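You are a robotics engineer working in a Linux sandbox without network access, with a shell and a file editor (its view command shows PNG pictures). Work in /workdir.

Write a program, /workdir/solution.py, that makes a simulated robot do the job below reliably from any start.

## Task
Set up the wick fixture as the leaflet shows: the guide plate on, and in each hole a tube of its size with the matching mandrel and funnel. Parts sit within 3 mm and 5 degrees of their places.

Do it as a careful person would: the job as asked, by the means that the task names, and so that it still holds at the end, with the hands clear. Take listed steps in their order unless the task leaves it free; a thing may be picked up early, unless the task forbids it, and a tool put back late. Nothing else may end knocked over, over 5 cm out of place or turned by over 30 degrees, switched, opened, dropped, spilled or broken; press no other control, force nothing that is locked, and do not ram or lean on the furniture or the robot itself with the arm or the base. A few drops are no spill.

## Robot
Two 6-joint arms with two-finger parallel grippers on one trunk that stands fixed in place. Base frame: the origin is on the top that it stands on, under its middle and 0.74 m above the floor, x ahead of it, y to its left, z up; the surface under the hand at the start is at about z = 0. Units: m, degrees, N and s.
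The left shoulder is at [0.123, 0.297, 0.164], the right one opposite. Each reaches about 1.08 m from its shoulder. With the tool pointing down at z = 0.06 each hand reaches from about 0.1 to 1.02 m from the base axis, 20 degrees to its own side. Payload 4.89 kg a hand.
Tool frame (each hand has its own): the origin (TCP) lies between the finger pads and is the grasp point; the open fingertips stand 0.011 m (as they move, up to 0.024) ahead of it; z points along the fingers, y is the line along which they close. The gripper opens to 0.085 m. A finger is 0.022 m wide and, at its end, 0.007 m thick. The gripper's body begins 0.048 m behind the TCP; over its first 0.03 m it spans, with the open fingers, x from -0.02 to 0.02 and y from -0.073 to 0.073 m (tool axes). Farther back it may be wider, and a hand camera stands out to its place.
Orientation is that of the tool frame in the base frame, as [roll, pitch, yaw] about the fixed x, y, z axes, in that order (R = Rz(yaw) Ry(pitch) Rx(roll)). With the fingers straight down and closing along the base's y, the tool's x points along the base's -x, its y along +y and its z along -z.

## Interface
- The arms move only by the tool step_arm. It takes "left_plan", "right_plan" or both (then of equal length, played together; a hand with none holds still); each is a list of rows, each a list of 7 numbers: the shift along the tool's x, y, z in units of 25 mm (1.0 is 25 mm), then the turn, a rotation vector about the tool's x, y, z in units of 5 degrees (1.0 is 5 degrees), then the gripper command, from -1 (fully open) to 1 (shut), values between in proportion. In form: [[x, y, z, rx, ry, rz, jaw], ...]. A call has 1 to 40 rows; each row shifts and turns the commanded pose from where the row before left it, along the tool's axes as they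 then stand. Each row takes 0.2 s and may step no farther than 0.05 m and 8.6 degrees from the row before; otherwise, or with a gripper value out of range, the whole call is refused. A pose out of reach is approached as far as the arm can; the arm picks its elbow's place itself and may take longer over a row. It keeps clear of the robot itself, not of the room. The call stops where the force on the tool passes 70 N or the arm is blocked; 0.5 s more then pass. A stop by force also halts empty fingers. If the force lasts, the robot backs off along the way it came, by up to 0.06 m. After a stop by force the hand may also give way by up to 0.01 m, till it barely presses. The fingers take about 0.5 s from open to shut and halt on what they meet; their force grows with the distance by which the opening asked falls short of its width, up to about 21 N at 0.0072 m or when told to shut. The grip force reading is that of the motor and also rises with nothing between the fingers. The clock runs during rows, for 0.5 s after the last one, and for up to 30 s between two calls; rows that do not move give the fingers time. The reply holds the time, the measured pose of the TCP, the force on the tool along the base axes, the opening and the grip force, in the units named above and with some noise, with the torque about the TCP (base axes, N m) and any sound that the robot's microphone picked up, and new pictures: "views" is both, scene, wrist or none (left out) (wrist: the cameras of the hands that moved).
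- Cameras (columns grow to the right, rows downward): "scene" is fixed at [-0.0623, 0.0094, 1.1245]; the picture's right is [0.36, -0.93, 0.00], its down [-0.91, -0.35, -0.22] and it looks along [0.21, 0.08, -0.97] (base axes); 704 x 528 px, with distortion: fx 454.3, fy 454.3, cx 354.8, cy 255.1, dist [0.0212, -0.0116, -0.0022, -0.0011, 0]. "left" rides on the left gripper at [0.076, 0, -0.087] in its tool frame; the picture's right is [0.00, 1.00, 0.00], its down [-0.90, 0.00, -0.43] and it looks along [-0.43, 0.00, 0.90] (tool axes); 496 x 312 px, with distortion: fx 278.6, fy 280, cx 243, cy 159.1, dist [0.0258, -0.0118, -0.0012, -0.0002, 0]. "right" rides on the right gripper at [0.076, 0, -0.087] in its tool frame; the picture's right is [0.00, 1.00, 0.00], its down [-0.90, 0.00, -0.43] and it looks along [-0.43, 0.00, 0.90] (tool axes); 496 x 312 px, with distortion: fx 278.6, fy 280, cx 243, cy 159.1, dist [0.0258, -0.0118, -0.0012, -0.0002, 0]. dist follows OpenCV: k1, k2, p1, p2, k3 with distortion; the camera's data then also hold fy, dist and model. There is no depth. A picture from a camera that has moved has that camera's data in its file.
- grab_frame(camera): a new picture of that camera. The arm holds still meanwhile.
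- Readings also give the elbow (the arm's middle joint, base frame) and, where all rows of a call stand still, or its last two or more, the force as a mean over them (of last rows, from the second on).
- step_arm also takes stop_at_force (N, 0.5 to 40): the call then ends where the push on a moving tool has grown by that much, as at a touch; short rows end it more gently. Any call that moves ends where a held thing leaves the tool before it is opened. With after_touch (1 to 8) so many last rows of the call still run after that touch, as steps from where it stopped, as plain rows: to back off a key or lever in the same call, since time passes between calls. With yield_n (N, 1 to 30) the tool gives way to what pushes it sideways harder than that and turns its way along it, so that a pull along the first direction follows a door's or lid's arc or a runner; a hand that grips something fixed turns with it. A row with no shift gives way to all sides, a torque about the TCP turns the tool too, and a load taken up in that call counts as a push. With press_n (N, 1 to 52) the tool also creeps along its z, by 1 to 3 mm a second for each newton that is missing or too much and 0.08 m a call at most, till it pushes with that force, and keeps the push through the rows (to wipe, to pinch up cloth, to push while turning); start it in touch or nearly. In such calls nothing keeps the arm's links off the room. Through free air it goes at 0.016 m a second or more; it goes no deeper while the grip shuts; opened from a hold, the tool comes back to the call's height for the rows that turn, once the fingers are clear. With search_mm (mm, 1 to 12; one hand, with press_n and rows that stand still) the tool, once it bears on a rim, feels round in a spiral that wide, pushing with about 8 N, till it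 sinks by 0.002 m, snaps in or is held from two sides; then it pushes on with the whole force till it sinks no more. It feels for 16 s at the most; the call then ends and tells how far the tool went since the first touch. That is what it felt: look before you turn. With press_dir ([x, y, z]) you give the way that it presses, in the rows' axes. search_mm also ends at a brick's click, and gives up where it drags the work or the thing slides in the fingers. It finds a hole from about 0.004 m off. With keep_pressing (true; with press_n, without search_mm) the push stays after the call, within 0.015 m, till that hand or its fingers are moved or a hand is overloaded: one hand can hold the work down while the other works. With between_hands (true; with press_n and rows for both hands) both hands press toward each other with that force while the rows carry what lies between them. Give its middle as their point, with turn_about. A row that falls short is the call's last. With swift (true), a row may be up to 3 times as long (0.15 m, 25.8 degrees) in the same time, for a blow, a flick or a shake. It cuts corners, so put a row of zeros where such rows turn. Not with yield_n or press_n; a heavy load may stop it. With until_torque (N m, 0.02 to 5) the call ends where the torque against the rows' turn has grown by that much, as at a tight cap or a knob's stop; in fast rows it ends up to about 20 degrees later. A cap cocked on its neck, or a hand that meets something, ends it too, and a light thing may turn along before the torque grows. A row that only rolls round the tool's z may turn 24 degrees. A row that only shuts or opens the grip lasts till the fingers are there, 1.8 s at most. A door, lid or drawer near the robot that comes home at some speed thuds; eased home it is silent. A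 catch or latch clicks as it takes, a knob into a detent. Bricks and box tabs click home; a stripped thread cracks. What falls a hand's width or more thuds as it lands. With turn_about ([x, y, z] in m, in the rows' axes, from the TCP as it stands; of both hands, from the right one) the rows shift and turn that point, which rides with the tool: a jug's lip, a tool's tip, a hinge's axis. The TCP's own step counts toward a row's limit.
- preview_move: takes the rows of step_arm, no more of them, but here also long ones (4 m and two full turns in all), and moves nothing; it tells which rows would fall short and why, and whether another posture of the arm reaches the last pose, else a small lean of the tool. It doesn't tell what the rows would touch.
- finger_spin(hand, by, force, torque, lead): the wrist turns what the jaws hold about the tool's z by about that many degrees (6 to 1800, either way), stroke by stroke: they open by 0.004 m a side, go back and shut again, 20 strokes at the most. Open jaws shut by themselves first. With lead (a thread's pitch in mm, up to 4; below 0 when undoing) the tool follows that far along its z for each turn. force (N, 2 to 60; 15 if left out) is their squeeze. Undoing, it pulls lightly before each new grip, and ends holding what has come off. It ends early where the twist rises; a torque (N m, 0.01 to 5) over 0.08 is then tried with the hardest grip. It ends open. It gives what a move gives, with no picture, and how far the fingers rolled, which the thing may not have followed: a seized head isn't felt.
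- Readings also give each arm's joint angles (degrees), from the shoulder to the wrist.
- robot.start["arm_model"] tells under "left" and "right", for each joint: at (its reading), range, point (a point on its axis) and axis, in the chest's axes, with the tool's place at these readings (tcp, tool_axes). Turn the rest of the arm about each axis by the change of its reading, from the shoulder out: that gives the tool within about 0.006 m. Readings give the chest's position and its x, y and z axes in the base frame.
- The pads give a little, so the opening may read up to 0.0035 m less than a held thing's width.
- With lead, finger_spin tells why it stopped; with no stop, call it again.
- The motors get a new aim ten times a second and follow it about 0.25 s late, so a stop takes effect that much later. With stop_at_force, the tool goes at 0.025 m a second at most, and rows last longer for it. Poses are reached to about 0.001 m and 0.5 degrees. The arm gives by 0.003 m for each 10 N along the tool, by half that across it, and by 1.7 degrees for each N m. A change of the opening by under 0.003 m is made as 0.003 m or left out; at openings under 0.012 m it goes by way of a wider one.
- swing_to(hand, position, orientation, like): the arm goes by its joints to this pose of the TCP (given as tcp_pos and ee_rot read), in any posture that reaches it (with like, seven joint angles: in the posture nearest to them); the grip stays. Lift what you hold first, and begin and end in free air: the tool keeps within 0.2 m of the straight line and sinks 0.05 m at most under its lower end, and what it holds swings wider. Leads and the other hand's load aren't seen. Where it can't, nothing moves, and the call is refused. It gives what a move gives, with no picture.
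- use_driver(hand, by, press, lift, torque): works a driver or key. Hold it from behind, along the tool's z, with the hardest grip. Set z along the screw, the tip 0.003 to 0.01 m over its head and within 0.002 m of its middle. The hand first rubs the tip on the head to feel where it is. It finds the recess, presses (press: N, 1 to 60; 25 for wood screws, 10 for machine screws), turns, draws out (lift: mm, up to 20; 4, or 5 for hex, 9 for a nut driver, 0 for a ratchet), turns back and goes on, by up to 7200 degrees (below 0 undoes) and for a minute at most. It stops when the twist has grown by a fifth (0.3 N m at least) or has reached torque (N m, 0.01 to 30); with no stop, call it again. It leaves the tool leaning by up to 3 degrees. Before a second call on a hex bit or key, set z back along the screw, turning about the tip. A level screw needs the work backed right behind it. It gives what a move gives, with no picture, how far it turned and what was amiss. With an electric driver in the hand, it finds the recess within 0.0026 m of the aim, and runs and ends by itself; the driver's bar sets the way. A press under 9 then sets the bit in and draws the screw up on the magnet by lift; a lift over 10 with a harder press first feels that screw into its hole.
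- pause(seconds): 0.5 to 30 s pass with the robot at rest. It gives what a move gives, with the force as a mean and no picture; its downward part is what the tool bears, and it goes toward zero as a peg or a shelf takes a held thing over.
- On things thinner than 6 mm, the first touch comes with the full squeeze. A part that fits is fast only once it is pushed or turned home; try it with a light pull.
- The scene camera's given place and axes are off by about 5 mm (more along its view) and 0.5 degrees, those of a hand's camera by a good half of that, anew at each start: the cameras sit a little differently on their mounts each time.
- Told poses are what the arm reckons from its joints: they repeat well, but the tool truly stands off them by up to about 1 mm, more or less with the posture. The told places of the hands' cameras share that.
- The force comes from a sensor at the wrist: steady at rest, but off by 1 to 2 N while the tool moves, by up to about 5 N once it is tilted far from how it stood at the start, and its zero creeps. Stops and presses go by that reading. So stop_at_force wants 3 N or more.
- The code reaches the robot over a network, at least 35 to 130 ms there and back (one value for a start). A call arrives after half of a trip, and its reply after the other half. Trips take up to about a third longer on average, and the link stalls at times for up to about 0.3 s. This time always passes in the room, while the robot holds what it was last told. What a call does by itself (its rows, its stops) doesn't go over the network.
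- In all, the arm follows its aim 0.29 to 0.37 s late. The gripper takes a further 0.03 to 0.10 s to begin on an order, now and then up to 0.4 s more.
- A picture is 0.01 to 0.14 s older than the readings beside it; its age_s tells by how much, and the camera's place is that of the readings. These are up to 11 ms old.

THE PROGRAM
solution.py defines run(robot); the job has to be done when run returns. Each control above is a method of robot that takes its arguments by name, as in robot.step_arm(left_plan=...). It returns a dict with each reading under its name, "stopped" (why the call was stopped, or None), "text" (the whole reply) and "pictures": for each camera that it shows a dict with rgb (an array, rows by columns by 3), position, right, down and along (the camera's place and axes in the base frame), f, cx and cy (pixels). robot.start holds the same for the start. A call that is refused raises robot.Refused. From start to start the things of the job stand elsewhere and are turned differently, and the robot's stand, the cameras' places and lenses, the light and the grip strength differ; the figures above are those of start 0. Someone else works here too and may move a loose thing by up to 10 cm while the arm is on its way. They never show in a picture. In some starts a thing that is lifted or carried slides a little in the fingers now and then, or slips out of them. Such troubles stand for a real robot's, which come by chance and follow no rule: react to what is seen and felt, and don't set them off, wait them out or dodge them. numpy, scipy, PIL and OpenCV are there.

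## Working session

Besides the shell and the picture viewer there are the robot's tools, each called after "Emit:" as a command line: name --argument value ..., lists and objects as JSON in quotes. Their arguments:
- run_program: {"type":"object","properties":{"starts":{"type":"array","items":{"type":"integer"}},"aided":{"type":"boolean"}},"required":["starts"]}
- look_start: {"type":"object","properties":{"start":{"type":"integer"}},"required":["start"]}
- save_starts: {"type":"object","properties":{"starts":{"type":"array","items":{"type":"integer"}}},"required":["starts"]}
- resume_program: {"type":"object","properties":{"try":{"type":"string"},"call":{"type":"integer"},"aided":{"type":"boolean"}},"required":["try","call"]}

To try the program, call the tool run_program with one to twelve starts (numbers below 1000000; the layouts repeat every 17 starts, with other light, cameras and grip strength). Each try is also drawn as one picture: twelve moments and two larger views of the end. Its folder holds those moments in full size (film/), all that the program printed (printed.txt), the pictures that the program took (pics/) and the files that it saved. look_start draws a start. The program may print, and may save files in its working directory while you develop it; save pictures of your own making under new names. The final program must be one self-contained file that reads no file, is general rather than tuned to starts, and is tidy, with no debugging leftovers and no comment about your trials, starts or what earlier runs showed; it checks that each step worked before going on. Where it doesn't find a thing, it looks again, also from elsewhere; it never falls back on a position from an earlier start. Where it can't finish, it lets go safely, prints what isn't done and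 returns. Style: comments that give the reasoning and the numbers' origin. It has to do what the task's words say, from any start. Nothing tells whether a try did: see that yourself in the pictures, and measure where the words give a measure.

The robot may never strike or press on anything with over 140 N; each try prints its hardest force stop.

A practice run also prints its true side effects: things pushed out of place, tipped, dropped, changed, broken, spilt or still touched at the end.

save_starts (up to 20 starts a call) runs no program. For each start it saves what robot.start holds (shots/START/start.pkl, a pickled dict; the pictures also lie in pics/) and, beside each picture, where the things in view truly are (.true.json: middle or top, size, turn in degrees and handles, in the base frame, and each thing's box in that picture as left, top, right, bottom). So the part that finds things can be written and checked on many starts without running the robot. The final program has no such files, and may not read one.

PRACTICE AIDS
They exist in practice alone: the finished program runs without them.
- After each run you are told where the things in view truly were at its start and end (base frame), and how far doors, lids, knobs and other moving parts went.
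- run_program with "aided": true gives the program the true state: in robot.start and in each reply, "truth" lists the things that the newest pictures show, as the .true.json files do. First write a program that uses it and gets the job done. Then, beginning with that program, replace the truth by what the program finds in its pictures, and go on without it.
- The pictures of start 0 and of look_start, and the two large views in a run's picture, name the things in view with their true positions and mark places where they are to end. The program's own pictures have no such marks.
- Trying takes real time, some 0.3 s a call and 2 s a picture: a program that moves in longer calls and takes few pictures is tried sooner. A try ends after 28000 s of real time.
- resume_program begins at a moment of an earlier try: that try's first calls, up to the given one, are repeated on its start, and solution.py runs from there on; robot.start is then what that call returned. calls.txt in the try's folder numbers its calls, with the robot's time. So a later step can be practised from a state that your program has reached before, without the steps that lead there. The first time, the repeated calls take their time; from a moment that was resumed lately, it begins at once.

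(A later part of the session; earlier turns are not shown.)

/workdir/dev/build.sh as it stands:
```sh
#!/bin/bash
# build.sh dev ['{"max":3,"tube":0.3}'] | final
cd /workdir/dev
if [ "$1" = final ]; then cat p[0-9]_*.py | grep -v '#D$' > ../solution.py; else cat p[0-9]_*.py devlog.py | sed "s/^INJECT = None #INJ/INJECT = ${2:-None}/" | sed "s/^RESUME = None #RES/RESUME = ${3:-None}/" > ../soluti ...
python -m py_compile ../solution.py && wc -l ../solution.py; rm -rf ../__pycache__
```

```bash
cd /workdir/dev && ./build.sh final && awk 'length>120' ../solution.py | wc -l && python dead.py 2>&1 | tail -20; sed -n 1,640p ../solution.py
```

```text
2110 ../solution.py
0
Traceback (most recent call last):
  File "/workdir/dev/dead.py", line 42, in <module>
    job,part=job_of(sys.argv[1],sys.argv[2])
                    ~~~~~~~~^^^
IndexError: list index out of range
"""Set up the wick fixture in the leaflet's order: guide plate, tubes, mandrels, funnels.

Everything is found with the hand cameras: a survey from above gives rough places, and a
model of each thing's edges is then fitted to close pictures, on the table, in the hand and in
its seat.  Lengths are in metres, angles in degrees, frames are 4 x 4 matrices in the base frame.
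"""
import copy
import itertools
from contextlib import contextmanager, suppress
from dataclasses import dataclass, field, replace

import cv2
import numpy as np
from scipy import fft, ndimage
from scipy.spatial.transform import Rotation

MM = 1e-3
UP = np.array([0.0, 0.0, 1.0])


class Setback(Exception):
    """A step did not work; it may be tried again after a new look."""


class NoWay(Setback):
    """An arm cannot get to a pose, and has not moved."""


# ---------------------------------------------------------------------------------- frames

def frame(position=(0, 0, 0), yaw=0.0, pitch=0.0, roll=0.0):
    matrix = np.eye(4)
    matrix[:3, :3] = Rotation.from_euler("xyz", [roll, pitch, yaw], degrees=True).as_matrix()
    matrix[:3, 3] = position
    return matrix


def nudge(step):
    """The frame of a small step: three shifts, then a rotation vector in degrees."""
    matrix = np.eye(4)
    matrix[:3, :3] = Rotation.from_rotvec(step[3:6], degrees=True).as_matrix()
    matrix[:3, 3] = step[:3]
    return matrix


def shifted(pose, shift):
    moved = pose.copy()
    moved[:3, 3] += shift
    return moved


def turned_about(pose, pivot, turn):
    """A pose turned about a point by a rotation vector in the base frame."""
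    return nudge(np.r_[pivot, turn]) @ shifted(pose, -np.asarray(pivot))


def apply(pose, points):
    return np.asarray(points, float) @ pose[:3, :3].T + pose[:3, 3]


def unit(vectors):
    return vectors / np.maximum(np.linalg.norm(vectors, axis=-1, keepdims=True), 1e-12)


def heading(vector):
    return float(np.degrees(np.arctan2(vector[1], vector[0])))


def wrap(angle):
    return (angle + 180.0) % 360.0 - 180.0


def along_axis(origin, axis):
    """A frame at origin whose z is axis, reached from upright by the shortest turn."""
    axis = unit(np.asarray(axis, float))
    slope = np.degrees(np.arccos(np.clip(axis[2], -1, 1)))
    return frame(origin, heading(axis), slope) @ frame(yaw=-heading(axis))


def lean(pose):
    """The angle between a frame's z and the vertical."""
    return float(np.degrees(np.arccos(np.clip(pose[2, 2], -1, 1))))


inverse = np.linalg.inv
FINGERS_DOWN = frame(pitch=180.0)


def tool(position, yaw, pitch=0.0):
    """A tool pose whose jaws close level.

    At yaw 0 the camera is on the robot's side and looks ahead.  A positive pitch raises the
    camera over the fingers, a negative one lowers it beside them.
    """
    return frame(position, yaw, pitch) @ FINGERS_DOWN


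def tools(coordinates):
    """Tool poses for rows of x, y, z, yaw, pitch, roll."""
    poses = np.tile(np.eye(4), (len(coordinates), 1, 1))
    poses[:, :3, :3] = Rotation.from_euler("xyz", coordinates[:, :2:-1], degrees=True).as_matrix()
    poses[:, :3, 3] = coordinates[:, :3]
    return poses @ FINGERS_DOWN


def tool_angles(pose):
    """Yaw, pitch and roll of a tool pose, as tool() counts them."""
    return Rotation.from_matrix((pose @ FINGERS_DOWN)[:3, :3]).as_euler("xyz", degrees=True)[::-1]


# ------------------------------------------------------------------------------- the parts
# Sizes are the parts' own, triangulated from hand-camera pictures.  Bars have their x along
# their length and their origin in the middle of the top face.

SEATS = (-0.0675, -0.0225, 0.0225, 0.0675)      # 45 mm pitch, in the block and in both racks
SEAT_IS_WIDE = (True, False, False, True)       # the leaflet's and the block's 12, 10, 10, 12 mm
POSTS = (-0.105, 0.105)
BLOCK_SIZE = (0.240, 0.060, 0.030)
PLATE_SIZE = (0.240, 0.036, 0.010)
RACK_SIZE = (0.180, 0.044, 0.040)
PLATE_TOP = 0.072                               # plate lying on the posts' shoulders
PIN_TOP = 0.086
RACK_FLOOR = 0.005
SHEET_WIDTH, SHEET_HEIGHT, SHEET_LEAN, STAND_DEPTH = 0.420, 0.297, 29.0, 0.195


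# ---------------------------------------------------------------------- solids and clearance

@dataclass
class Solid:
    """A box whose upright edges are rounded by radius; with no length and width, a cylinder."""
    pose: np.ndarray
    half: tuple
    radius: float = 0.0


def bar_solid(pose, size):
    return Solid(pose @ frame((0, 0, -size[2] / 2)), tuple(np.array(size) / 2))


def cylinder(start, end, radius):
    start, end = np.asarray(start, float), np.asarray(end, float)
    return Solid(along_axis((start + end) / 2, end - start),
                 (0.0, 0.0, np.linalg.norm(end - start) / 2), radius)


def gap_to_solids(centres, radii, solids):
    """For each pose (first axis), the least gap between its balls and the solids."""
    gap = np.ones(len(centres))
    for solid in solids:
        local = np.abs((centres - solid.pose[:3, 3]) @ solid.pose[:3, :3]) - solid.half
        side = np.hypot(np.maximum(local[..., 0], 0), np.maximum(local[..., 1], 0)) - solid.radius
        distance = np.hypot(np.maximum(side, 0), np.maximum(local[..., 2], 0))
        gap = np.minimum(gap, (distance - radii).min(axis=1))
    return gap


def gap_to_links(centres, radii, start, end, radius):
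    """The same for one capsule that moves with the pose."""
    span = (end - start)[:, None]
    offset = centres - start[:, None]
    share = np.clip((offset * span).sum(-1) / (span * span).sum(-1), 0, 1)
    return (np.linalg.norm(offset - share[..., None] * span, axis=-1) - radii).min(axis=1) - radius


# The mast between the arms: foot, bracket and pole, as large as preview_move takes them.
MAST = [cylinder((0, 0, 0), (0, 0, 0.042), 0.051),
        cylinder((0, 0, 0), (0, 0, 0.090), 0.036),
        Solid(frame((-0.010, 0, 0.093)), (0.089, 0.036, 0.013)),
        cylinder((0.002, 0, 0.10), (-0.038, 0, 0.26), 0.017),
        cylinder((-0.038, 0, 0.26), (-0.192, 0, 0.90), 0.045)]


PAD = 0.011     # half the width of a pad; its last 22 mm are what grips


def fingertip(opening):
    """How far the fingertips stand ahead of the TCP: 11 mm when open, 24 mm when shut."""
    return 0.024 - 0.013 * (max(opening - 0.010, 0.0) / 0.075) ** 2.3


def hand_balls(opening):
    """Rows of x, y, z, radius in the tool frame that fill the fingers, gripper and camera."""
    tip, half = fingertip(opening), opening / 2
    balls = []
    for side in (-1, 1):
        balls += [(x, side * (half + 0.004), tip - back, 0.0045)
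                  for x in (-0.007, 0.0, 0.007) for back in (0.0045, 0.012)]
        balls += [(x, side * (half + 0.008), tip - 0.023, 0.008) for x in (-0.004, 0.004)]
        balls += [(0, side * (half + 0.011), tip - 0.038, 0.013),
                  (0, side * (half + 0.015), tip - 0.055, 0.017),
                  (0, side * (0.038 + 0.35 * half), -0.060, 0.023),
                  (0, side * 0.045, -0.082, 0.023)]
    balls += [(0, 0, -0.070, 0.025), (0, 0, -0.100, 0.042), (0.050, 0, -0.112, 0.018),
              (0.083, -0.006, -0.103, 0.018), (0.083, 0.006, -0.103, 0.018)]
    # Opposite the camera a box stands out to 53 mm, as the other hand's camera shows it.
    balls += [(-0.042, y, z, 0.014) for y in (-0.007, 0.007) for z in (-0.090, -0.105)]
    return np.array(balls)


class Arm:
    """Where an arm's links are for given tool poses, elbow up as it stands at the start.

    The lengths are the distances between the joint axes in robot.start["arm_model"].
    """
    SHOULDER_HEIGHT, UPPER, FORE, WRIST, REACH_BACK = 0.164, 0.425, 0.392, 0.100, 0.242
    UPPER_ASIDE, FORE_ASIDE, TOOL_ASIDE, BASE_RADIUS = 0.138, 0.007, 0.134, 0.075

    def __init__(self, base):
        self.base = np.array([base[0], base[1], 0.0])
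        self.inward = np.sign(base[1])          # the two arms mirror each other

    def bearing(self, points):
        offset = np.atleast_2d(points)[:, :2] - self.base[:2]
        aside = np.clip(self.TOOL_ASIDE / np.linalg.norm(offset, axis=1), -1, 1)
        return np.arctan2(offset[:, 1], offset[:, 0]) + self.inward * np.arcsin(aside)

    def links(self, poses):
        """Capsules (start, end, radius) by name, and whether each pose is within the joints' range."""
        pointing = poses[:, :3, 2]
        wrist = poses[:, :3, 3] - self.REACH_BACK * pointing
        bearing = self.bearing(wrist)
        ahead = np.stack([np.cos(bearing), np.sin(bearing), 0 * bearing], axis=1)
        aside = self.inward * np.cross(ahead, UP)
        wrist_axis = self.inward * unit(np.cross(aside, pointing))
        fore_end = wrist - self.WRIST * wrist_axis - self.TOOL_ASIDE * aside
        shoulder = self.base + self.SHOULDER_HEIGHT * UP + 0 * ahead
        out, up = ((fore_end - shoulder) * ahead).sum(1), (fore_end - shoulder)[:, 2]
        bend = np.arccos(np.clip((out ** 2 + up ** 2 - self.UPPER ** 2 - self.FORE ** 2)
                                 / (2 * self.UPPER * self.FORE), -1, 1))
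        raise_ = np.arctan2(out, up) - np.arctan2(self.FORE * np.sin(bend),
                                                  self.UPPER + self.FORE * np.cos(bend))
        elbow = shoulder + self.UPPER * (np.sin(raise_)[:, None] * ahead + np.cos(raise_)[:, None] * UP)
        # Limits: a few degrees inside the joints' ranges, and away from the straight elbow
        # and the straight wrist, where small tool moves need large joint moves.
        roll_cosine = -(poses[:, :3, 0] * wrist_axis).sum(1)
        within = ((np.linalg.norm((wrist - self.base)[:, :2], axis=1) > self.TOOL_ASIDE + 0.02)
                  & (bend > np.radians(15)) & (bend < np.radians(161))
                  & (raise_ > np.radians(-90)) & (np.abs(bearing) < np.radians(150))
                  & (np.abs((aside * pointing).sum(1)) < 0.91)
                  & (roll_cosine > np.cos(np.radians(170))))
        return {"base": (self.base + 0 * ahead, self.base + 0.183 * UP + 0 * ahead, self.BASE_RADIUS),
                "shoulder": (shoulder, shoulder + 0.158 * aside, 0.062),
                "upper": (shoulder + self.UPPER_ASIDE * aside, elbow + self.UPPER_ASIDE * aside, 0.055),
                "elbow": (elbow, elbow + 0.147 * aside, 0.060),
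                "fore": (elbow + self.FORE_ASIDE * aside, fore_end + self.FORE_ASIDE * aside, 0.045),
                "wrist 1": (fore_end - 0.013 * aside, fore_end + 0.127 * aside, 0.048),
                "wrist 2": (wrist - 0.110 * wrist_axis, wrist + 0.010 * wrist_axis, 0.043),
                "wrist 3": (wrist - 0.020 * pointing, wrist + 0.130 * pointing, 0.043)}, within

    def solids(self, pose, opening, margin=0.035):
        """The arm as an obstacle for the other one."""
        links, _ = self.links(pose[None])
        solids = []
        for start, end, radius in links.values():
            cap = radius * unit(end[0] - start[0])
            solids.append(cylinder(start[0] - cap, end[0] + cap, radius + margin))
        return solids + [Solid(pose @ frame((0.035, 0, -0.050)), (0.070, 0.035 + opening / 2, 0.075))]

    def gaps(self, poses, opening, room, robot, load=None):
        """For each pose, the gap to the room and the gap to the robot itself.

        load holds the balls of a held thing in the tool frame.  Out of reach counts as no gap.
        """
        links, within = self.links(poses)

        def balls_of(names):
            counts = [12 if name in ("upper", "fore") else 5 for name in names]
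            centres = [np.linspace(links[name][0], links[name][1], count, axis=1)
                       for name, count in zip(names, counts)]
            return np.concatenate(centres, axis=1), np.repeat([links[name][2] for name in names], counts)

        carried = hand_balls(opening) if load is None else np.vstack([hand_balls(opening), load])
        centres = carried[:, :3] @ poses[:, :3, :3].transpose(0, 2, 1) + poses[:, None, :3, 3]
        wrist_centres, wrist_radii = balls_of(["wrist 1", "wrist 2", "wrist 3"])
        end = np.concatenate([centres, wrist_centres], axis=1), np.r_[carried[:, 3], wrist_radii]
        arm_centres, arm_radii = balls_of(["shoulder", "upper", "elbow", "fore"])
        whole = np.concatenate([end[0], arm_centres], axis=1), np.r_[end[1], arm_radii]
        # The fingertips may go down to the table; the rest of the hand has to stay off it.
        above_table = (end[0][..., 2] - end[1] + np.where(end[1] < 0.01, 0.012, 0)).min(axis=1)
        room_gap = np.minimum(gap_to_solids(*whole, room), above_table)
        # The radii of these three include the margin that the robot keeps from itself.
        robot_gap = np.min([gap_to_links(*end, *links["base"][:2], 0.090),
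                            gap_to_links(*end, *links["shoulder"][:2], 0.068),
                            gap_to_links(*end, *links["upper"][:2], 0.086),
                            gap_to_solids(*whole, robot)], axis=0)
        return room_gap, np.where(within, robot_gap, -1.0)


# -------------------------------------------------------------------------- edge models

def line_edges(start, end, count):
    start, end = np.asarray(start, float), np.asarray(end, float)
    shares = (np.arange(count)[:, None] + 0.5) / count
    return np.hstack([start + shares * (end - start), np.tile(unit(end - start), (count, 1))])


def circle_edges(centre, radius, count):
    angle = np.arange(count) * 2 * np.pi / count
    radial = np.stack([np.cos(angle), np.sin(angle), 0 * angle], axis=1)
    return np.hstack([centre + radius * radial, np.cross(UP, radial)])


@dataclass
class Bar:
    """A flat bar with holes (place along it, diameter).  Edges are rows of point and tangent."""
    size: tuple
    holes: tuple = ()

    def top_edges(self):
        length, width = self.size[0] / 2, self.size[1] / 2
        edges = [line_edges((-length, side * width, 0), (length, side * width, 0), 40) for side in (-1, 1)]
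        edges += [line_edges((side * length, -width, 0), (side * length, width, 0), 14) for side in (-1, 1)]
        return np.vstack(edges + [circle_edges((place, 0, 0), bore / 2, 16) for place, bore in self.holes])

    def edges(self, eye):
        """What an eye at this place in the bar's frame sees: the face that is toward it, and the near sides."""
        top = self.top_edges()
        foot = top - (0, 0, self.size[2], 0, 0, 0)
        outward = np.isclose(np.abs(top[:, :2]), np.array(self.size[:2]) / 2) * np.sign(top[:, :2])
        near = (outward * (eye[:2] - top[:, :2])).sum(1) > 0
        return np.vstack([top[near | (eye[2] > 0)], foot[near | (eye[2] < -self.size[2])]])


@dataclass
class Sides:
    """A bar's long edges alone, which look the same wherever along them it lies."""
    bar: Bar

    def edges(self, eye):
        edges = self.bar.edges(eye)
        return edges[np.isclose(np.abs(edges[:, 1]), self.bar.size[1] / 2)][::2]
< truncated lines 340-367 >
...an2(eye[1], eye[0])
        for (low, low_radius), (high, high_radius) in zip(profile, profile[1:]):
            # The outline of a cone is where its surface normal is square to the line of sight.
            cosine = (low_radius + (high_radius - low_radius) / (high - low) * (eye[2] - low)) / max(distance, MM)
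            if abs(cosine) < 1:
                for angle in bearing + np.arccos(cosine) * np.array([-1, 1]):
                    radial = np.array([np.cos(angle), np.sin(angle), 0])
                    edges.append(line_edges(low * UP + low_radius * radial, high * UP + high_radius * radial,
                                            int(np.clip((high - low) / (1.5 * MM), 1, 45))))
            if low_radius == high_radius and low > 0:
                edges.append(circle_edges((0, 0, low), low_radius, 24))
        edges = np.vstack(edges)
        # Drop what the part itself hides, by stepping from each point toward the eye.
        sight = edges[:, None, :3] + unit(eye - edges[:, :3])[:, None] * np.geomspace(0.5, 40, 14)[:, None] * MM
        hidden = (np.hypot(sight[..., 0], sight[..., 1]) < self.radius_at(sight[..., 2]) - 0.45 * MM).any(axis=1)
        edges = [edges[~hidden & (edges[:, 2] >= self.shown_from)]]
        for height, radius in self.inside if eye[2] > self.length else ():
            circle = circle_edges((0, 0, height), radius, 24)
            at_mouth = circle[:, :2] + (eye[:2] - circle[:, :2]) * (self.length - height) / (eye[2] - height)
            edges.append(circle[np.linalg.norm(at_mouth, axis=1) < self.inside[0][1] + 0.1 * MM])
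        return np.vstack(edges)


@dataclass
class Ends:
    """The ends of a rod (0 is the pointed one, 1 the blunt one), as far as its point could reach."""
    rod: Turned
    which: tuple = (0, 1)

    def edges(self, eye):
        edges = self.rod.edges(eye)
        from_ends = np.abs(edges[:, 2:3] - np.multiply(self.which, self.rod.length))
        return edges[from_ends.min(axis=1) <= self.rod.profile[1][0]]


BLOCK = Bar(BLOCK_SIZE, tuple((seat, 0.0129 if wide else 0.0109) for seat, wide in zip(SEATS, SEAT_IS_WIDE)))
PLATE = Bar(PLATE_SIZE, BLOCK.holes + tuple((post, 0.0087) for post in POSTS))
RACK = Bar(RACK_SIZE)
# By kind and by whether it is the wide one.
SHAPES = {
    ("tube", True): Turned(((0, 0.003), (0.013, 0.006), (0.110, 0.006)), ((0.110, 0.005),)),
    ("tube", False): Turned(((0, 0.003), (0.012, 0.005), (0.110, 0.005)), ((0.110, 0.004),)),
    ("mandrel", True): Turned(((0, 0.0013), (0.006, 0.0043), (0.125, 0.0043))),
    ("mandrel", False): Turned(((0, 0.0013), (0.006, 0.0033), (0.125, 0.0033))),
    ("funnel", True): Turned(((0, 0.010), (0.0125, 0.010), (0.022, 0.014), (0.032, 0.014)),
                             ((0.032, 0.0127), (0.0235, 0.0127), (0.0135, 0.0055))),
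    ("funnel", False): Turned(((0, 0.009), (0.0130, 0.009), (0.022, 0.014), (0.032, 0.014)),
                              ((0.032, 0.0127), (0.0235, 0.0127), (0.0135, 0.0045))),
}


# ----------------------------------------------------------------------------- pictures

def camera_frame(picture):
    axes = np.column_stack([picture["right"], picture["down"], picture["along"]])
    matrix = frame(picture["position"])
    matrix[:3, :3] = Rotation.from_matrix(axes).as_matrix()
    return matrix


def edge_field(image, blur):
    """Edges as complex numbers: twice their direction, and a size that levels off toward 1.

    Doubling the angle makes dark-to-light and light-to-dark alike, which the metal parts need:
    they mirror the room and may be either.  Logarithms make shade and full light alike.
    """
    level = cv2.GaussianBlur(np.log(image + 12), (0, 0), blur)
    slope = (cv2.Sobel(level, cv2.CV_32F, 1, 0) + 1j * cv2.Sobel(level, cv2.CV_32F, 0, 1)) * blur / 8
    return ((slope ** 2).sum(-1) / ((np.abs(slope) ** 2).sum(-1) + 0.07 ** 2)).astype(np.complex64)


@dataclass
class Mount:
    """Where a camera sits on its tool as told, and the step from there to where it really is."""
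    told: np.ndarray
    fix: np.ndarray = field(default_factory=lambda: np.eye(4))


class View:
    """A hand-camera picture with its lens and place, and what of it the robot itself hides."""

    def __init__(self, picture, mount, opening):
        self.image = picture["rgb"].astype(np.float32)
        self.focal = np.array([picture["f"], picture.get("fy", picture["f"])])
        self.centre = np.array([picture["cx"], picture["cy"]])
        self.distortion = np.array(picture.get("dist", np.zeros(5)), float)
        self.told, self.mount = camera_frame(picture), mount
        self.tool = self.told @ inverse(mount.told)
        self.nearest = np.full(self.image.shape[:2], np.inf, np.float32)
        self.hide_hand(self.tool, opening)
        self.fingers, self.nearest = self.nearest, np.full_like(self.nearest, np.inf)
        self.opening = opening
        self._fields = {}

    @property
    def camera(self):
        return self.told @ self.mount.fix

    def pixels(self, points):
        """Pixels of points in the camera's frame."""
        depth = np.maximum(points[..., 2], 0.01)
        # Far outside the picture the lens polynomial would fold back into it.
        x, y = np.clip(points[..., 0] / depth, -1.2, 1.2), np.clip(points[..., 1] / depth, -1.2, 1.2)
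        k1, k2, p1, p2, k3 = self.distortion
        square = x * x + y * y
        radial = 1 + square * (k1 + square * (k2 + square * k3))
        return np.stack([x * radial + 2 * p1 * x * y + p2 * (square + 2 * x * x),
                         y * radial + 2 * p2 * x * y + p1 * (square + 2 * y * y)], axis=-1) * self.focal + self.centre

    def hide_balls(self, centres, radii):
        centres = apply(inverse(self.camera), centres)
        ring = circle_edges((0, 0, 0), 1.0, 16)[:, :3]
        for centre, radius in zip(centres, radii):
            if centre[2] > radius + 0.01:
                self._hide(apply(along_axis(centre, centre), 1.05 * radius * ring), centre[2])

    def hide_hand(self, pose, opening):
        balls = hand_balls(opening)
        self.hide_balls(apply(pose, balls[:, :3]), balls[:, 3] + MM)

    def hide_solids(self, solids):
        for solid in solids:
            corners = np.array(list(itertools.product((-1, 1), repeat=3))) * solid.half
            rim = corners[:, None] + circle_edges((0, 0, 0), solid.radius, 8)[None, :, :3]
            points = apply(inverse(self.camera) @ solid.pose, rim.reshape(-1, 3))
            # Points along its chords stand in for corners that lie behind the camera.
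            points = np.linspace(points, points[::-1], 9).reshape(-1, 3)
            points = points[points[:, 2] > 0.02]
            if len(points) > 2:
                self._hide(points, points[:, 2].min())

    def _hide(self, points, depth):
        patch = np.zeros(self.nearest.shape, np.uint8)
        cv2.fillConvexPoly(patch, cv2.convexHull(np.round(self.pixels(points)).astype(np.int32)), 1)
        np.minimum(self.nearest, depth, out=self.nearest, where=patch > 0)

    def shows(self, points):
        """Pixels of points in the camera's frame, their array index, and which are in plain view."""
        pixels = self.pixels(points)
        rows, columns = self.nearest.shape
        inside = ((pixels >= 3) & (pixels <= (columns - 4, rows - 4))).all(-1) & (points[..., 2] > 0.02)
        index = np.round(pixels * inside[..., None]).astype(np.int32)
        index = index[..., 1], index[..., 0]
        depth = points[..., 2] - 3 * MM
        # The camera looks along the gap between the pads, so the fingers hide nothing in it.
        in_gap = np.abs(apply(self.mount.told @ self.mount.fix, points)[..., 1]) < self.opening / 2 + 1.5 * MM
        return pixels, index, inside & (self.nearest[index] > depth) & (in_gap | (self.fingers[index] > depth))

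    def trace(self, poses, edges):
        """Like shows(), with unit normals, for edges at one or many poses in the camera's frame."""
        turn = np.swapaxes(poses[..., :3, :3], -1, -2)
        points = edges[:, :3] @ turn + poses[..., None, :3, 3]
        pixels, index, shown = self.shows(points)
        tangents = unit(self.pixels(points + 0.1 * MM * edges[:, 3:] @ turn) - pixels)
        return pixels, index, shown, tangents[..., ::-1] * (1, -1)

    def field(self, blur):
        if blur not in self._fields:
            self._fields[blur] = edge_field(self.image, blur)
        return self._fields[blur]

    def find_edges(self, pixels, normals, reach):
        """For each pixel, the offset along its normal to the best edge near it, and its contrast (0 to 1)."""
        offsets = np.arange(-np.ceil(reach) - 1.5, np.ceil(reach) + 1.6, 0.5)
        line = pixels[:, None] + offsets[:, None] * normals[:, None]
        across = normals[:, None, ::-1] * (1, -1)
        profile = np.mean([cv2.remap(self.image, (line + side * across).astype(np.float32), None, cv2.INTER_CUBIC,
                                     borderMode=cv2.BORDER_REPLICATE) for side in (-0.8, 0, 0.8)], axis=0)
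        slope = np.linalg.norm(profile[:, 3:] - profile[:, :-3], axis=-1)
        level = (profile[:, 3:] + profile[:, :-3]).mean(-1)[:, 1:-1] / 2
        offsets = offsets[2:-2][:-1] + 0.25
        before, here, after = slope[:, :-2], slope[:, 1:-1], slope[:, 2:]
        contrast = here / (here + 0.12 * level + 5) * ((here >= before) & (here > after))
        best = np.argmax(contrast * np.exp(-0.5 * (offsets / reach) ** 2), axis=1)
        pick = np.arange(len(pixels)), best
        bend = np.minimum((before + after - 2 * here)[pick], -1e-6)
        return offsets[best] + np.clip(0.25 * (before - after)[pick] / bend, -0.25, 0.25), contrast[pick]


# ------------------------------------------------------------------ fitting models to pictures

def best_match(views, shape, poses, blur=1.5, stay=0.0):
    """Of many poses near one another, the one whose edges the pictures bear out best, and its score.

    A score is 1 for an outline that lies wholly on clear edges, and about 0 on bare table.
    stay is the score that a pose loses by lying 10 mm or more from the middle one.
    """
    poses = np.asarray(poses)
    total, count, in_sight = np.zeros((3, len(poses)))
    for view in views:
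        in_camera = inverse(view.camera) @ poses
        edges = shape.edges(inverse(in_camera[len(poses) // 2])[:3, 3])
        _, index, shown, normals = view.trace(in_camera, edges)
        total += (shown * (view.field(blur)[index] * (normals[..., 0] - 1j * normals[..., 1]) ** 2).real).sum(1)
        count, in_sight = count + shown.sum(1), np.maximum(in_sight, shown.mean(1))
    # A pose must not gain by being mostly out of sight.
    scores = total / np.maximum(count, 1) * np.minimum(in_sight / 0.7, 1)
    moved = (poses - poses[len(poses) // 2])[:, :3] @ np.column_stack([edges[::10, :3], np.ones(len(edges[::10]))]).T
    best = np.argmax(scores - stay * np.minimum(np.linalg.norm(moved, axis=1).mean(1) / 0.010, 1))
    return poses[best], float(scores[best])


def around(pose, pivot=None, **spans):
    """A grid of poses about one; spans are (half range, step) for x, y, z, yaw, pitch in pivot's frame."""
    pivot = pose if pivot is None else pivot
    axes = [np.arange(-round(span / step), round(span / step) + 1) * step
            for span, step in (spans.get(name, (0, 1)) for name in ("x", "y", "z", "yaw", "pitch", "roll"))]
    return pivot @ tools(np.array(list(itertools.product(*axes)))) @ FINGERS_DOWN @ inverse(pivot) @ pose


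def align(views, shape, in_camera, spread, reaches):
    """Adjust numbers till the shape's edges lie on the pictures' edges.

    in_camera(numbers, view) gives the shape's pose in that camera; spread is how far each number
    may be from zero.  Returns the numbers and the share of shown edge that was found within a pixel.
    """
    spread = np.asarray(spread, float)
    scaled = np.zeros(len(spread))
    for reach in reaches:
        found = []
        for view in views:
            pose = in_camera(scaled * spread, view)
            edges = shape.edges(inverse(pose)[:3, 3])
            pixels, _, shown, normals = view.trace(pose, edges)
            if shown.any():
                offsets, contrast = view.find_edges(pixels[shown], normals[shown], reach)
                found.append((view, edges[shown, :3], pixels[shown] + offsets[:, None] * normals[shown],
                              normals[shown], contrast))
        if sum(len(match[1]) for match in found) < 20:
            return scaled * spread, 0.0

        def misfit(numbers):
            return np.concatenate([((view.pixels(apply(in_camera(numbers * spread, view), points)) - target)
                                    * normals).sum(1) for view, points, target, normals, _ in found])

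        contrast = np.concatenate([match[4] for match in found])
        error = misfit(scaled)
        slopes = np.stack([(misfit(scaled + 0.01 * one) - error) / 0.01 for one in np.eye(len(spread))], axis=1)
        step = np.zeros(len(spread))
        for _ in range(8):
            # Edges count by their contrast, and fade out where they disagree with the rest.
            weight = contrast ** 2 / (1 + ((error + slopes @ step) / (0.5 * reach)) ** 2) ** 2
            step = -np.linalg.solve(slopes.T * weight @ slopes + np.eye(len(spread)),
                                    slopes.T * weight @ error + scaled)
        scaled += step
    return scaled * spread, float(np.mean((np.abs(misfit(scaled)) < 1.0) & (contrast > 0.4)))


def fit(views, shape, pose, spread, pivot=None, reaches=(3, 2, 1.5, 1.5)):
    """Refine a pose; spread is in mm and degrees along pivot's axes."""
    pivot = pose if pivot is None else pivot
    rest = inverse(pivot) @ pose

    def in_camera(step, view):
        return inverse(view.camera) @ pivot @ nudge(step) @ rest

    step, support = align(views, shape, in_camera, np.multiply(spread, [MM] * 3 + [1] * 3), reaches)
    return pivot @ nudge(step) @ rest, support


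def settle(views, shape, grid, spread, pivot=None):
    """The best of a grid of poses, refined, with a score sharp enough to choose between such results."""
    pose, _ = best_match(views, shape, grid, stay=0.03)
    pose, _ = fit(views, shape, pose, spread, pivot)
    return best_match(views, shape, [pose], blur=1.0)


def calibrate(views, block):
    """Find from pictures of the block how one camera really sits, and where that arm finds the block."""
    mount = views[0].mount

    def in_camera(numbers, view):
        return inverse(view.told @ mount.fix @ nudge(numbers[6:])) @ block @ nudge(numbers[:6])

    # The block lies flat at a known height; the camera is told to 3 mm and 0.3 degrees.
    spread = [10 * MM, 10 * MM, 0.1 * MM, 0.02, 0.02, 3.0] + [3 * MM] * 3 + [0.4] * 3
    numbers, support = align(views, BLOCK, in_camera, spread, (9, 7, 5, 3, 2, 1.5, 1.5))
    mount.fix = mount.fix @ nudge(numbers[6:])
    return block @ nudge(numbers[:6]), support
```

```bash
cd /workdir/dev && cat p3_hand.py p4_search.py
```

```text
# ------------------------------------------------------------------------------ moving a hand

ROOM_MARGIN = 0.012     # on the way; the places of things are known to a few millimetres
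ROBOT_MARGIN = 0.005    # the model of the robot's own limits is good to about 4 mm
FULLY_OPEN = 0.085
STRIDE = 0.045          # a row may step 0.05 m


def between(start, end, stride, turn):
    """Even steps from one row of x, y, z, yaw, pitch, roll to another, without the first."""
    yaw, pitch, roll = np.abs(end - start)[3:]
    # In a pitched hand the axes of yaw and roll draw together, so these two may add up.
    count = max(np.linalg.norm((end - start)[:3]) / stride, np.hypot(yaw + roll, pitch) / turn, 1)
    return np.linspace(start, end, int(np.ceil(count)) + 1)[1:]


class Hand:
    """One arm with its gripper and camera."""

    def __init__(self, robot, side):
        self.robot, self.side = robot, side
        self.arm = Arm(robot.start["arm_model"][side]["point"][0])
        self._read(robot.start)
        self.aim = self.pose.copy()     # the commanded pose, from which the next rows count
        self.mount = Mount(inverse(self.pose) @ camera_frame(robot.start["pictures"][side]))
        self.asked_opening = FULLY_OPEN
        self.block = None               # where this arm finds the fixture; each arm errs in its own way

    def _read(self, reply):
        roll, pitch, yaw = reply[self.side + "_ee_rot"]
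        self.pose = frame(reply[self.side + "_tcp_pos"], yaw, pitch, roll)
        self.opening = reply[self.side + "_gripper_width"]
        self.force = np.array(reply[self.side + "_wrist_force"])

    def _rows(self, poses):
        steps = inverse(np.concatenate([self.aim[None], poses[:-1]])) @ poses
        turns = Rotation.from_matrix(steps[:, :3, :3]).as_rotvec(degrees=True)
        jaw = np.full((len(poses), 1), 1 - 2 * self.asked_opening / FULLY_OPEN)
        return np.hstack([steps[:, :3, 3] / 0.025, turns / 5, jaw]).tolist()

    def _play(self, poses, **options):
        reply = self.robot.step_arm(**{self.side + "_plan": self._rows(poses)}, **options)
        self._read(reply)
        self.aim = poses[-1].copy()
        return reply

    def coordinates(self, pose):
        """x, y, z, yaw, pitch, roll, with the yaw counted the way the last joint can turn."""
        yaw, pitch, roll = tool_angles(pose)
        bearing = np.degrees(self.arm.bearing(apply(pose, (0, 0, -Arm.REACH_BACK)))[0])
        return np.array([*pose[:3, 3], bearing + wrap(yaw - bearing), pitch, roll])

    def _way(self, corners, stride):
        rows, last = [], self.coordinates(self.aim)
        for corner in corners:
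            # The arm lags 0.3 s, so a still row keeps it from cutting the corner and lets it settle.
            rows += [*between(last, corner, stride, 8.0), corner]
            last = corner
        return tools(np.array(rows))

    def can_follow(self, corners):
        poses = self._way(corners, STRIDE)
        poses = poses[::-int(np.ceil(len(poses) / 40))][::-1]
        return "fall short" not in self.robot.preview_move(**{self.side + "_plan": self._rows(poses)})["text"]

    def follow(self, corners, stride=STRIDE):
        """Go through free air from corner to corner (rows of coordinates), stride metres a row."""
        poses = self._way(corners, stride)
        for first in range(0, len(poses), 40):
            self._arrive(poses[first:first + 40])
        if np.linalg.norm((poses[-1] - self.pose)[:3, 3]) > 1.5 * MM:
            self._arrive(poses[[-1, -1]])

    def _arrive(self, poses):
        reply = self._play(poses)
        error = inverse(self.aim) @ self.pose
        off, turn = np.linalg.norm(error[:3, 3]), Rotation.from_matrix(error[:3, :3]).as_rotvec(degrees=True)
        if reply["stopped"] or off > 15 * MM or np.linalg.norm(turn) > 3:
            self.aim = self.pose.copy()
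            raise Setback(reply["stopped"] or f"the {self.side} arm was held up on its way")
        # Each move lands about 0.3 mm and 0.3 degrees off, at random, so a running mean tells where
        # the command really is.  A larger miss is real: rows count in axes that are known no better.
        self.aim = self.aim @ nudge(np.r_[error[:3, 3] * (1.0 if off > 1.5 * MM else 0.3), 0.3 * turn])

    def line_to(self, pose, stride=0.03):
        start, end = self.coordinates(self.aim), self.coordinates(pose)
        end[3] = start[3] + wrap(end[3] - start[3])
        self.follow([end], stride)

    def feel(self, shift, force, stride=4 * MM):
        """Shift slowly till the push grows by force; tells whether the whole way was free."""
        start = self.aim
        count = int(np.clip(np.ceil(np.linalg.norm(shift) / stride), 1, 40))
        poses = np.array([shifted(start, np.multiply(shift, row / count)) for row in range(1, count + 1)])
        if not self._play(poses, stop_at_force=force)["stopped"]:
            return True
        way = unit(np.asarray(shift, float))
        self.aim = shifted(start, way * (way @ (self.pose - start)[:3, 3]))
        return False

    def search(self, force, width):
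        """Press straight down and feel round in a spiral till what is held sinks."""
        self._play(np.array([self.aim] * 2), press_n=force, search_mm=width / MM, press_dir=(-self.aim[2, :3]).tolist())
        self.aim = self.pose.copy()

    def rock(self, upright, pivot, force):
        """Press straight down and rock about a point, out from upright and back, till what is held sinks.

        The turns of the spiral are 0.6 degrees apart, which is the play of a tube at the block,
        and those on the way back lie between them.
        """
        start = shifted(upright, pivot - apply(upright @ inverse(self.pose), pivot))
        slopes = 0.25 * np.sqrt(np.arange(112))
        tilts = slopes * np.exp(2j * np.pi * slopes / 0.6)
        poses = np.array([turned_about(start, pivot, (tilt.real, tilt.imag, 0)) for tilt in np.r_[tilts, -tilts[::-1]]])
        for first in range(0, len(poses), 8):
            reply = self._play(poses[first:first + 8], press_n=force, press_dir=(-self.aim[2, :3]).tolist())
            if reply["stopped"] or (self.aim - self.pose)[2, 3] > 3 * MM:
                break
        dbg("  rocked", first + 8, self.force)  #D
        self.aim = self.pose.copy() if reply["stopped"] else shifted(self.aim, (self.pose - self.aim)[2, 3] * UP)

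    def wipe(self, shift, force):
        """Shift sideways while pressing straight down."""
        poses = np.array([shifted(self.aim, shift * share) for share in np.linspace(0, 1, 12)])
        self._play(poses, press_n=force, press_dir=(-self.aim[2, :3]).tolist())
        self.aim = self.pose.copy()

    def grip(self, opening):
        self.asked_opening = opening
        self._play(self.aim[None])

    @property
    def holding(self):
        """Fingers that were told to shut stay open by at least the thinnest part's 6.6 mm."""
        return self.asked_opening == 0 and self.opening > 0.004

    def look(self):
        return View(self.robot.grab_frame(camera=self.side)["pictures"][self.side], self.mount, self.opening)


def route(start, goal, gaps, caution):
    """Corners of a clear way between two rows of coordinates, or None.

    gaps(poses) gives the gaps to the room and to the robot.  Near its ends a way may be as tight
    as they are; with more caution (0 to 1) it gets away from the robot sooner and farther.
    Plain ways are tried first; then trees are grown from both ends till they meet.
    """
    ends = np.array([start, goal])
    end_gaps = np.array(gaps(tools(ends)))
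    margins = np.array([[ROOM_MARGIN], [ROBOT_MARGIN + 0.05 * caution]])
    widening = np.array([0.1, 0.1 + 0.4 * caution])[:, None, None]
    scale = np.array([1, 1, 1, 0.0015, 0.003, 0.003])       # metres that a degree counts for

    def clear(first, second):
        rows = between(first, second, 0.010, 3.0)
        from_ends = np.linalg.norm((rows[:, None] - ends) * scale, axis=-1)
        needed = np.minimum(margins, (end_gaps[:, None] - 2 * MM + widening * from_ends).min(-1))
        return bool((np.array(gaps(tools(rows))) > needed).all())

    def straighten(corners):
        way, here = [], 0
        while here < len(corners) - 1:
            here = next(there for there in range(len(corners) - 1, here, -1)
                        if there == here + 1 or clear(corners[here], corners[there]))
            way.append(corners[here])
        return way

    if clear(start, goal):
        return [goal]
    for height in max(start[2], goal[2]) + np.array([0.001, 0.03, 0.06, 0.10, 0.15, 0.22]):
        corners = [start, np.r_[start[:2], height, start[3:]], np.r_[goal[:2], height, goal[3:]], goal]
        if all(clear(*leg) for leg in zip(corners, corners[1:])):
            return straighten(corners)

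    chance = np.random.default_rng(0)
    low = ends.min(0) - (0.12, 0.12, 0.03, 30, 0, 0)
    high = ends.max(0) + (0.20, 0.12, 0.20, 30, 0, 0)
    trees = [[start]], [[goal]]
    for attempt in range(500):
        own, other = trees[attempt % 2], trees[1 - attempt % 2]
        sample = chance.uniform(low, high)
        branch = min(own, key=lambda way: np.linalg.norm((way[-1] - sample) * scale))
        step = sample - branch[-1]
        corner = branch[-1] + step * min(1.0, chance.uniform(0.03, 0.2) / np.linalg.norm(step * scale))
        if clear(branch[-1], corner):
            own.append(branch + [corner])
            meeting = min(other, key=lambda way: np.linalg.norm((way[-1] - corner) * scale))
            if clear(corner, meeting[-1]):
                corners = own[-1] + meeting[::-1]
                return straighten(corners[::-1] if attempt % 2 else corners)
    return None


# ------------------------------------------------------------------- searching the whole table

CELL = 3 * MM           # two pixels of a survey picture
CORNER = np.array([-0.20, -0.76])
CELLS = (540, 360)      # rows along y, columns along x: all that the arms can reach ahead


def from_above(views, height, measure):
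    """Map measure(image) onto a level plane: its mean over the views that see each cell, and which are seen."""
    rows, columns = np.indices(CELLS)
    plane = np.stack([CORNER[0] + CELL * columns, CORNER[1] + CELL * rows, np.full(CELLS, height)], axis=-1)
    total, count = 0, np.zeros(CELLS, np.float32)
    for view in views:
        pixels, _, shown = view.shows(apply(inverse(view.camera), plane))
        # Blur first, so that a close picture's fine detail is not sampled at random.
        blur = 0.4 * CELL * view.focal[0] / max(view.camera[2, 3] - height, 0.05)
        flat = cv2.remap(cv2.GaussianBlur(view.image, (0, 0), blur), pixels.astype(np.float32), None,
                         cv2.INTER_LINEAR, borderMode=cv2.BORDER_REPLICATE)
        total, count = total + shown * measure(flat), count + shown
    return total / np.maximum(count, 1), (count > 0).astype(np.float32)


def peaks(scores, count, apart):
    """Indices of the highest local maxima, at least apart metres from each other."""
    scores, found = scores.copy(), []
    rows, columns = np.indices(CELLS)
    for _ in range(count):
        row, column = np.unravel_index(scores.argmax(), CELLS)
        found.append((row, column))
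        scores[np.hypot(rows - row, columns - column) < apart / CELL] = -np.inf
    return found


def cell_place(cell):
    return CORNER + CELL * np.array(cell[::-1])


def edge_map(views, height):
    return from_above(views, height, lambda flat: edge_field(flat, 1.0))


def bar_candidates(edge_maps, edges, height, count):
    """The places on a map of edges where an outline fits best."""
    found, seen = map(fft.fft2, edge_maps)
    best, best_yaw = np.full(CELLS, -1.0), np.zeros(CELLS)
    for yaw in range(0, 180, 2):
        points, tangents = (apply(frame(yaw=yaw), part) for part in np.hsplit(edges, 2))
        cells = tuple(np.round(-points[:, 1::-1] / CELL).astype(int).T)
        template, where = np.zeros(CELLS, np.complex64), np.zeros(CELLS, np.float32)
        np.add.at(template, cells, -(tangents[:, 0] - 1j * tangents[:, 1]) ** 2)
        np.add.at(where, cells, 1)
        # Up to a quarter of the outline may be hidden without loss.
        scores = (fft.ifft2(found * fft.fft2(template)).real
                  / np.maximum(fft.ifft2(seen * fft.fft2(where)).real, 0.75 * len(edges)))
        best_yaw[scores > best] = yaw
        best = np.maximum(best, scores)
    return [frame((*cell_place(cell), height), best_yaw[cell]) for cell in peaks(best, count, 0.025)]


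def find_bars(views, shape):
    """Poses and scores of a bar lying on the table, best first, each at a place of its own."""
    def score(pose):
        # The cameras' errors set the pictures some millimetres apart, which blurs holes and ends but not a long
        # edge like the table's.  So each picture is matched on its own, and the best two count.
        grid = around(pose, x=(0.006, 0.0015), y=(0.006, 0.0015), yaw=(1, 1))
        return float(np.mean(sorted(best_match([view], shape, grid)[1] for view in views)[-2:]))

    matches = [best_match(views, shape, around(pose, x=(0.006, 0.002), y=(0.004, 0.002), yaw=(2, 1)))
               for pose in bar_candidates(edge_map(views, shape.size[2]), shape.top_edges(), shape.size[2], 24)]
    found = []
    for pose, _ in sorted(matches, key=lambda match: -match[1]):
        if all((np.abs(inverse(other) @ pose)[:2, 3] > shape.size[:2]).any() for other in found):
            found.append(pose)
    return sorted(((pose, score(pose)) for pose in found), key=lambda match: -match[1])


def new_places(views, earlier, outline, height, count):
    """Like bar_candidates, but only for edges that the earlier pictures do not show."""
    (now, seen), (before, seen_before) = edge_map(views, height), edge_map(earlier, height)
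    return bar_candidates(((now - before) * seen_before, seen), outline, height, count)


def fit_leaning_plate(views, pose):
    """The pose and score of a plate that is free to tilt; its roll shows least, so that is searched widest."""
    pose, _ = best_match(views, PLATE, around(pose, y=(0.004, 0.002), z=(0.004, 0.002), pitch=(2, 1), roll=(30, 5)))
    grid = around(pose, x=(0.004, 0.002), y=(0.002, 0.001), z=(0.002, 0.001), yaw=(1, 1), pitch=(1, 1))
    pose, score = settle(views, PLATE, grid, (2, 2, 2, 5, 2, 2))
    # Its two faces are alike, so the upper one counts as its top.
    return pose if pose[2, 2] > 0 else pose @ frame(-PLATE_SIZE[2] * UP, roll=180), score


def match_leaning_plate(views, level):
    """The pose and score of a plate within a few centimetres of a level frame, however it is tilted."""
    rough = []
    # From the table up to the top of a rod in its rack, it slopes by 30 degrees.
    for slope, roll in itertools.product(range(-36, 37, 4), (0, -45, 45, 90)):
        grid = around(level @ frame(pitch=slope, roll=roll), level, y=(0.018, 0.003), z=(0.015, 0.005), yaw=(6, 2))
        pose, _ = best_match(views, Sides(PLATE), grid)
        rough.append(best_match(views, PLATE, around(pose, x=(0.090, 0.003))))
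    rough.sort(key=lambda match: -match[1])
    return max((fit_leaning_plate(views, pose) for pose, _ in rough[:3]), key=lambda match: match[1])


def match_plate(views, guess):
    """The pose and score of the plate near a guess, flat on the table or leaning."""
    on_table = frame((*guess[:2, 3], PLATE_SIZE[2]), heading(guess[:2, 0]))
    grid = around(on_table, x=(0.010, 0.002), y=(0.010, 0.002), yaw=(3, 1))
    matches, pose = [settle(views, PLATE, grid, (3, 3, 0.1, 0.05, 0.05, 2))], guess
    for _ in range(4):      # each fit gets 4 mm farther
        pose, score = fit_leaning_plate(views, pose)
        # With more freedom any outline fits better, so a leaning pose counts for less.
        matches.append((pose, score - 0.12))
    dbg("  flat, leaning", np.array([m[1] for m in matches]))  #D
    return max(matches, key=lambda match: match[1])


def find_leaning_plate(views, earlier):
    """Poses and scores, best first, of a plate that has come down on something since the earlier pictures."""
    outline, matches = PLATE.top_edges(), []
    for height in (0.025, 0.050, 0.075, 0.100):     # from leaning on the block to lying on its pins
        for level in new_places(views, earlier, outline, height, 2):
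            near = [view for view in views if view.trace(inverse(view.camera) @ level, outline)[2].mean() > 0.3]
            if len(near) > 1:       # one picture cannot tell a height
                pose, score = match_leaning_plate(near, level)
                matches.append((pose, score - max(best_match(earlier, PLATE, [pose], blur=1.0)[1], 0)))
                dbg("   leaning", level, pose, score, matches[-1][1], len(near))  #D
    return sorted(matches, key=lambda match: -match[1])


def lying(shape, place, yaw, slope=None):
    """The pose of a round part on its side, its middle over place and its top toward yaw.

    slope is how far that top is raised; left out, it rests on the table alone, which tips a funnel.
    """
    if slope is None:
        slope = 10 if shape.profile[-1][1] > shape.profile[1][1] else 0
    rise, run = np.sin(np.radians(slope)), np.cos(np.radians(slope))
    height = max(radius * run + (shape.length / 2 - along) * rise for along, radius in shape.profile)
    return frame((*place[:2], height), yaw, 90 - slope) @ frame((0, 0, -shape.length / 2))


def level_at(shape, pose):
    """The level frame at the middle of a fallen part, with x toward its top."""
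    return frame(apply(pose, shape.length / 2 * UP), heading(pose[:2, 2]))


def find_fallen_rods(views, earlier, shape):
    """Rough poses of a rod that lies or leans where the earlier pictures show none, best first."""
    outline = Bar((shape.length, 2 * shape.radius, 0)).top_edges()
    matches = []
    for height in shape.radius + np.array([0, 0.018, RACK_SIZE[2], PLATE_TOP]):
        for level in new_places(views, earlier, outline, height, 16):
            pose = level @ frame(pitch=90) @ frame((0, 0, -shape.length / 2))
            pose, score = best_match(views, shape, around(pose, level, y=(0.004, 0.001), yaw=(3, 1.5)))
            matches.append((pose, score - max(best_match(earlier, shape, [pose])[1], 0)))
    found = []
    for pose, score in sorted(matches, key=lambda match: -match[1]):
        offsets = [(level_at(shape, pose) - level_at(shape, other))[:2, 3] for other in found]
        if score > 0.15 and all(np.linalg.norm(offset) > 0.04 for offset in offsets):
            found.append(pose)
            dbg("   fallen", level_at(shape, pose), score)  #D
    return found


def fit_fallen_rod(views, shape, pose, flat):
    """A fallen rod's pose and score.  Its sides fit either way round, so its ends alone tell which is the point."""
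    def refined(pose):
        spread = (3, 2, 0.1, 0.05, 0.2, 2) if flat else (3, 2, 2, 0.05, 2, 2)
        return fit(views, shape, pose, spread, level_at(shape, pose))[0]

    def score_of_ends(pose):
        # Each end is found on its own in each picture: a pixel's error in length would blur the choice.
        return sum(best_match([view], Ends(shape, (end,)), around(pose, z=(0.003, 0.0005)), blur=0.7)[1]
                   for view in views for end in (0, 1))

    free = {} if flat else dict(z=(0.006, 0.002), pitch=(4.5, 1.5))
    pose, _ = best_match(views, shape, around(pose, level_at(shape, pose), y=(0.003, 0.001), yaw=(3, 1), **free))
    pose, ends, ways = refined(pose), Ends(shape), []
    for way in (pose, pose @ frame(shape.length * UP, roll=180)):
        way = refined(best_match(views, shape, around(way, z=(0.030, 0.002)))[0])
        ways.append(refined(best_match(views, ends, around(way, z=(0.008, 0.0005)), blur=1.0)[0]))
    dbg("   ends", flat, [round(best_match(views, ends, [way], blur=0.7)[1], 2) for way in ways], [round(best_match(views, shape, [way], blur=1.0)[1], 2) for way in ways])  #D
    return best_match(views, shape, [max(ways, key=score_of_ends)], blur=1.0)


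def match_fallen_rod(views, shape, guess, bars):
    """The pose and score of a rod within a few centimetres of a guess: on the table, on a bar, or leaning."""
    level = level_at(shape, guess)
    cores = [Solid(bar.pose, tuple(np.subtract(bar.half, 2 * MM))) for bar in bars]

    def best_of(rests, count, flat):
        grids = [around(rest, level, x=(0.024, 0.008), y=(0.012, 0.002), yaw=(12, 2)) for rest in rests]
        rough = sorted((best_match(views, shape, grid, blur=2.0) for grid in grids), key=lambda match: -match[1])
        fits = [fit_fallen_rod(views, shape, pose, flat) for pose, _ in rough[:count]]
        # With more freedom any outline fits a little better, so a leaning pose has to fit clearly better.
        return [(pose, score + 0.05 * flat) for pose, score in fits
                if gap_to_solids(apply(pose, np.linspace(0, shape.length, 12)[:, None] * UP)[None], MM, cores)[0] > 0]

    floors = [0] + [bar.pose[2, 3] + bar.half[2] for bar in bars
                    if (np.abs(inverse(bar.pose) @ level)[:2, 3] < np.add(bar.half[:2], 0.015)).all()]
    rests = [lying(shape, level[:3, 3], heading(level[:2, 0]), slope) for slope in range(-50, 51, 5)]
    level_rests = [shifted(rests[len(rests) // 2], floor * UP) for floor in floors]
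    matches = best_of(level_rests, 3, flat=True) + best_of(rests, 3, flat=False)
    if not matches:
        return guess, 0.0
    pose, _ = max(matches, key=lambda match: match[1])
    # Any long edge passes for a rod's side, so its ends count as much.
    _, of_ends = best_match(views, Ends(shape), [pose], blur=0.7)
    _, of_whole = best_match(views, shape, [pose], blur=1.0)
    return pose, (of_ends + of_whole) / 2


# How far from grey a colour has to be to count.  A funnel's is so deep that copper can be left out;
# print is paler, and more so in bright light.
DEEP, PALE = 0.8, 0.2


def tint(image, red, least):
    """How red, or else how blue, each pixel is; what is greyer than least gives 0."""
    reds, greens, blues = np.moveaxis(image, -1, 0)
    excess = reds + 0.4 * blues - (1.4 + least) * greens if red else blues - (1 + least) * (greens + reds) / 2
    return np.clip(4 * excess / (reds + greens + blues + 40), 0, 1)


def spot_map(views, height, red, size, least):
    """Spots of a colour at a height, less their surroundings, so that a large coloured thing gives none."""
    colour, _ = from_above(views, height, lambda flat: tint(flat, red, least))
    return ndimage.gaussian_filter(colour, size / CELL) - 2 * ndimage.gaussian_filter(colour, 4 * size / CELL)


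def funnel_candidates(views, wide, count):
    """Places and strengths of spots like a funnel: the wide ones are red, the narrow ones blue."""
    spots = spot_map(views, 0.018, wide, 0.008, DEEP)
    return [(cell_place(cell), spots[cell]) for cell in peaks(spots, count, 0.025)]


# The funnels printed on the leaflet: height up the sheet, and places across it (mm) of red and blue ones.
PRINTED = ((67, (-93, -159), (-115, -137)), (101, (57, -7), (35, 14)), (128, (117,), (158,)))


def find_leaflet(views):
    """The frame at the middle of the leaflet's foot, with x to its back, and the share of its spots seen."""
    marks = []
    for height, *places in PRINTED:
        for red, across in zip((True, False), places):
            points = apply(frame(pitch=SHEET_LEAN), [(0, place * MM, height * MM) for place in across])
            spots = np.clip(spot_map(views, points[0, 2] + 2 * MM, red, 0.005, PALE), 0, None)
            # A faint spot counts almost as much as a real funnel, so it is their number that tells.
            marks += [(point, np.tanh(spots / 0.05)) for point in points]
    best = np.eye(4), 0.0
    for yaw in np.arange(-45, 45.1, 1.0):
        scores = np.mean([np.roll(spots, np.round(-apply(frame(yaw=yaw), point)[1::-1] / CELL).astype(int), (0, 1))
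                          for point, spots in marks], axis=0)
        if scores.max() > best[1]:
            best = frame((*cell_place(np.unravel_index(scores.argmax(), CELLS)), 0), yaw), float(scores.max())
    return best
```

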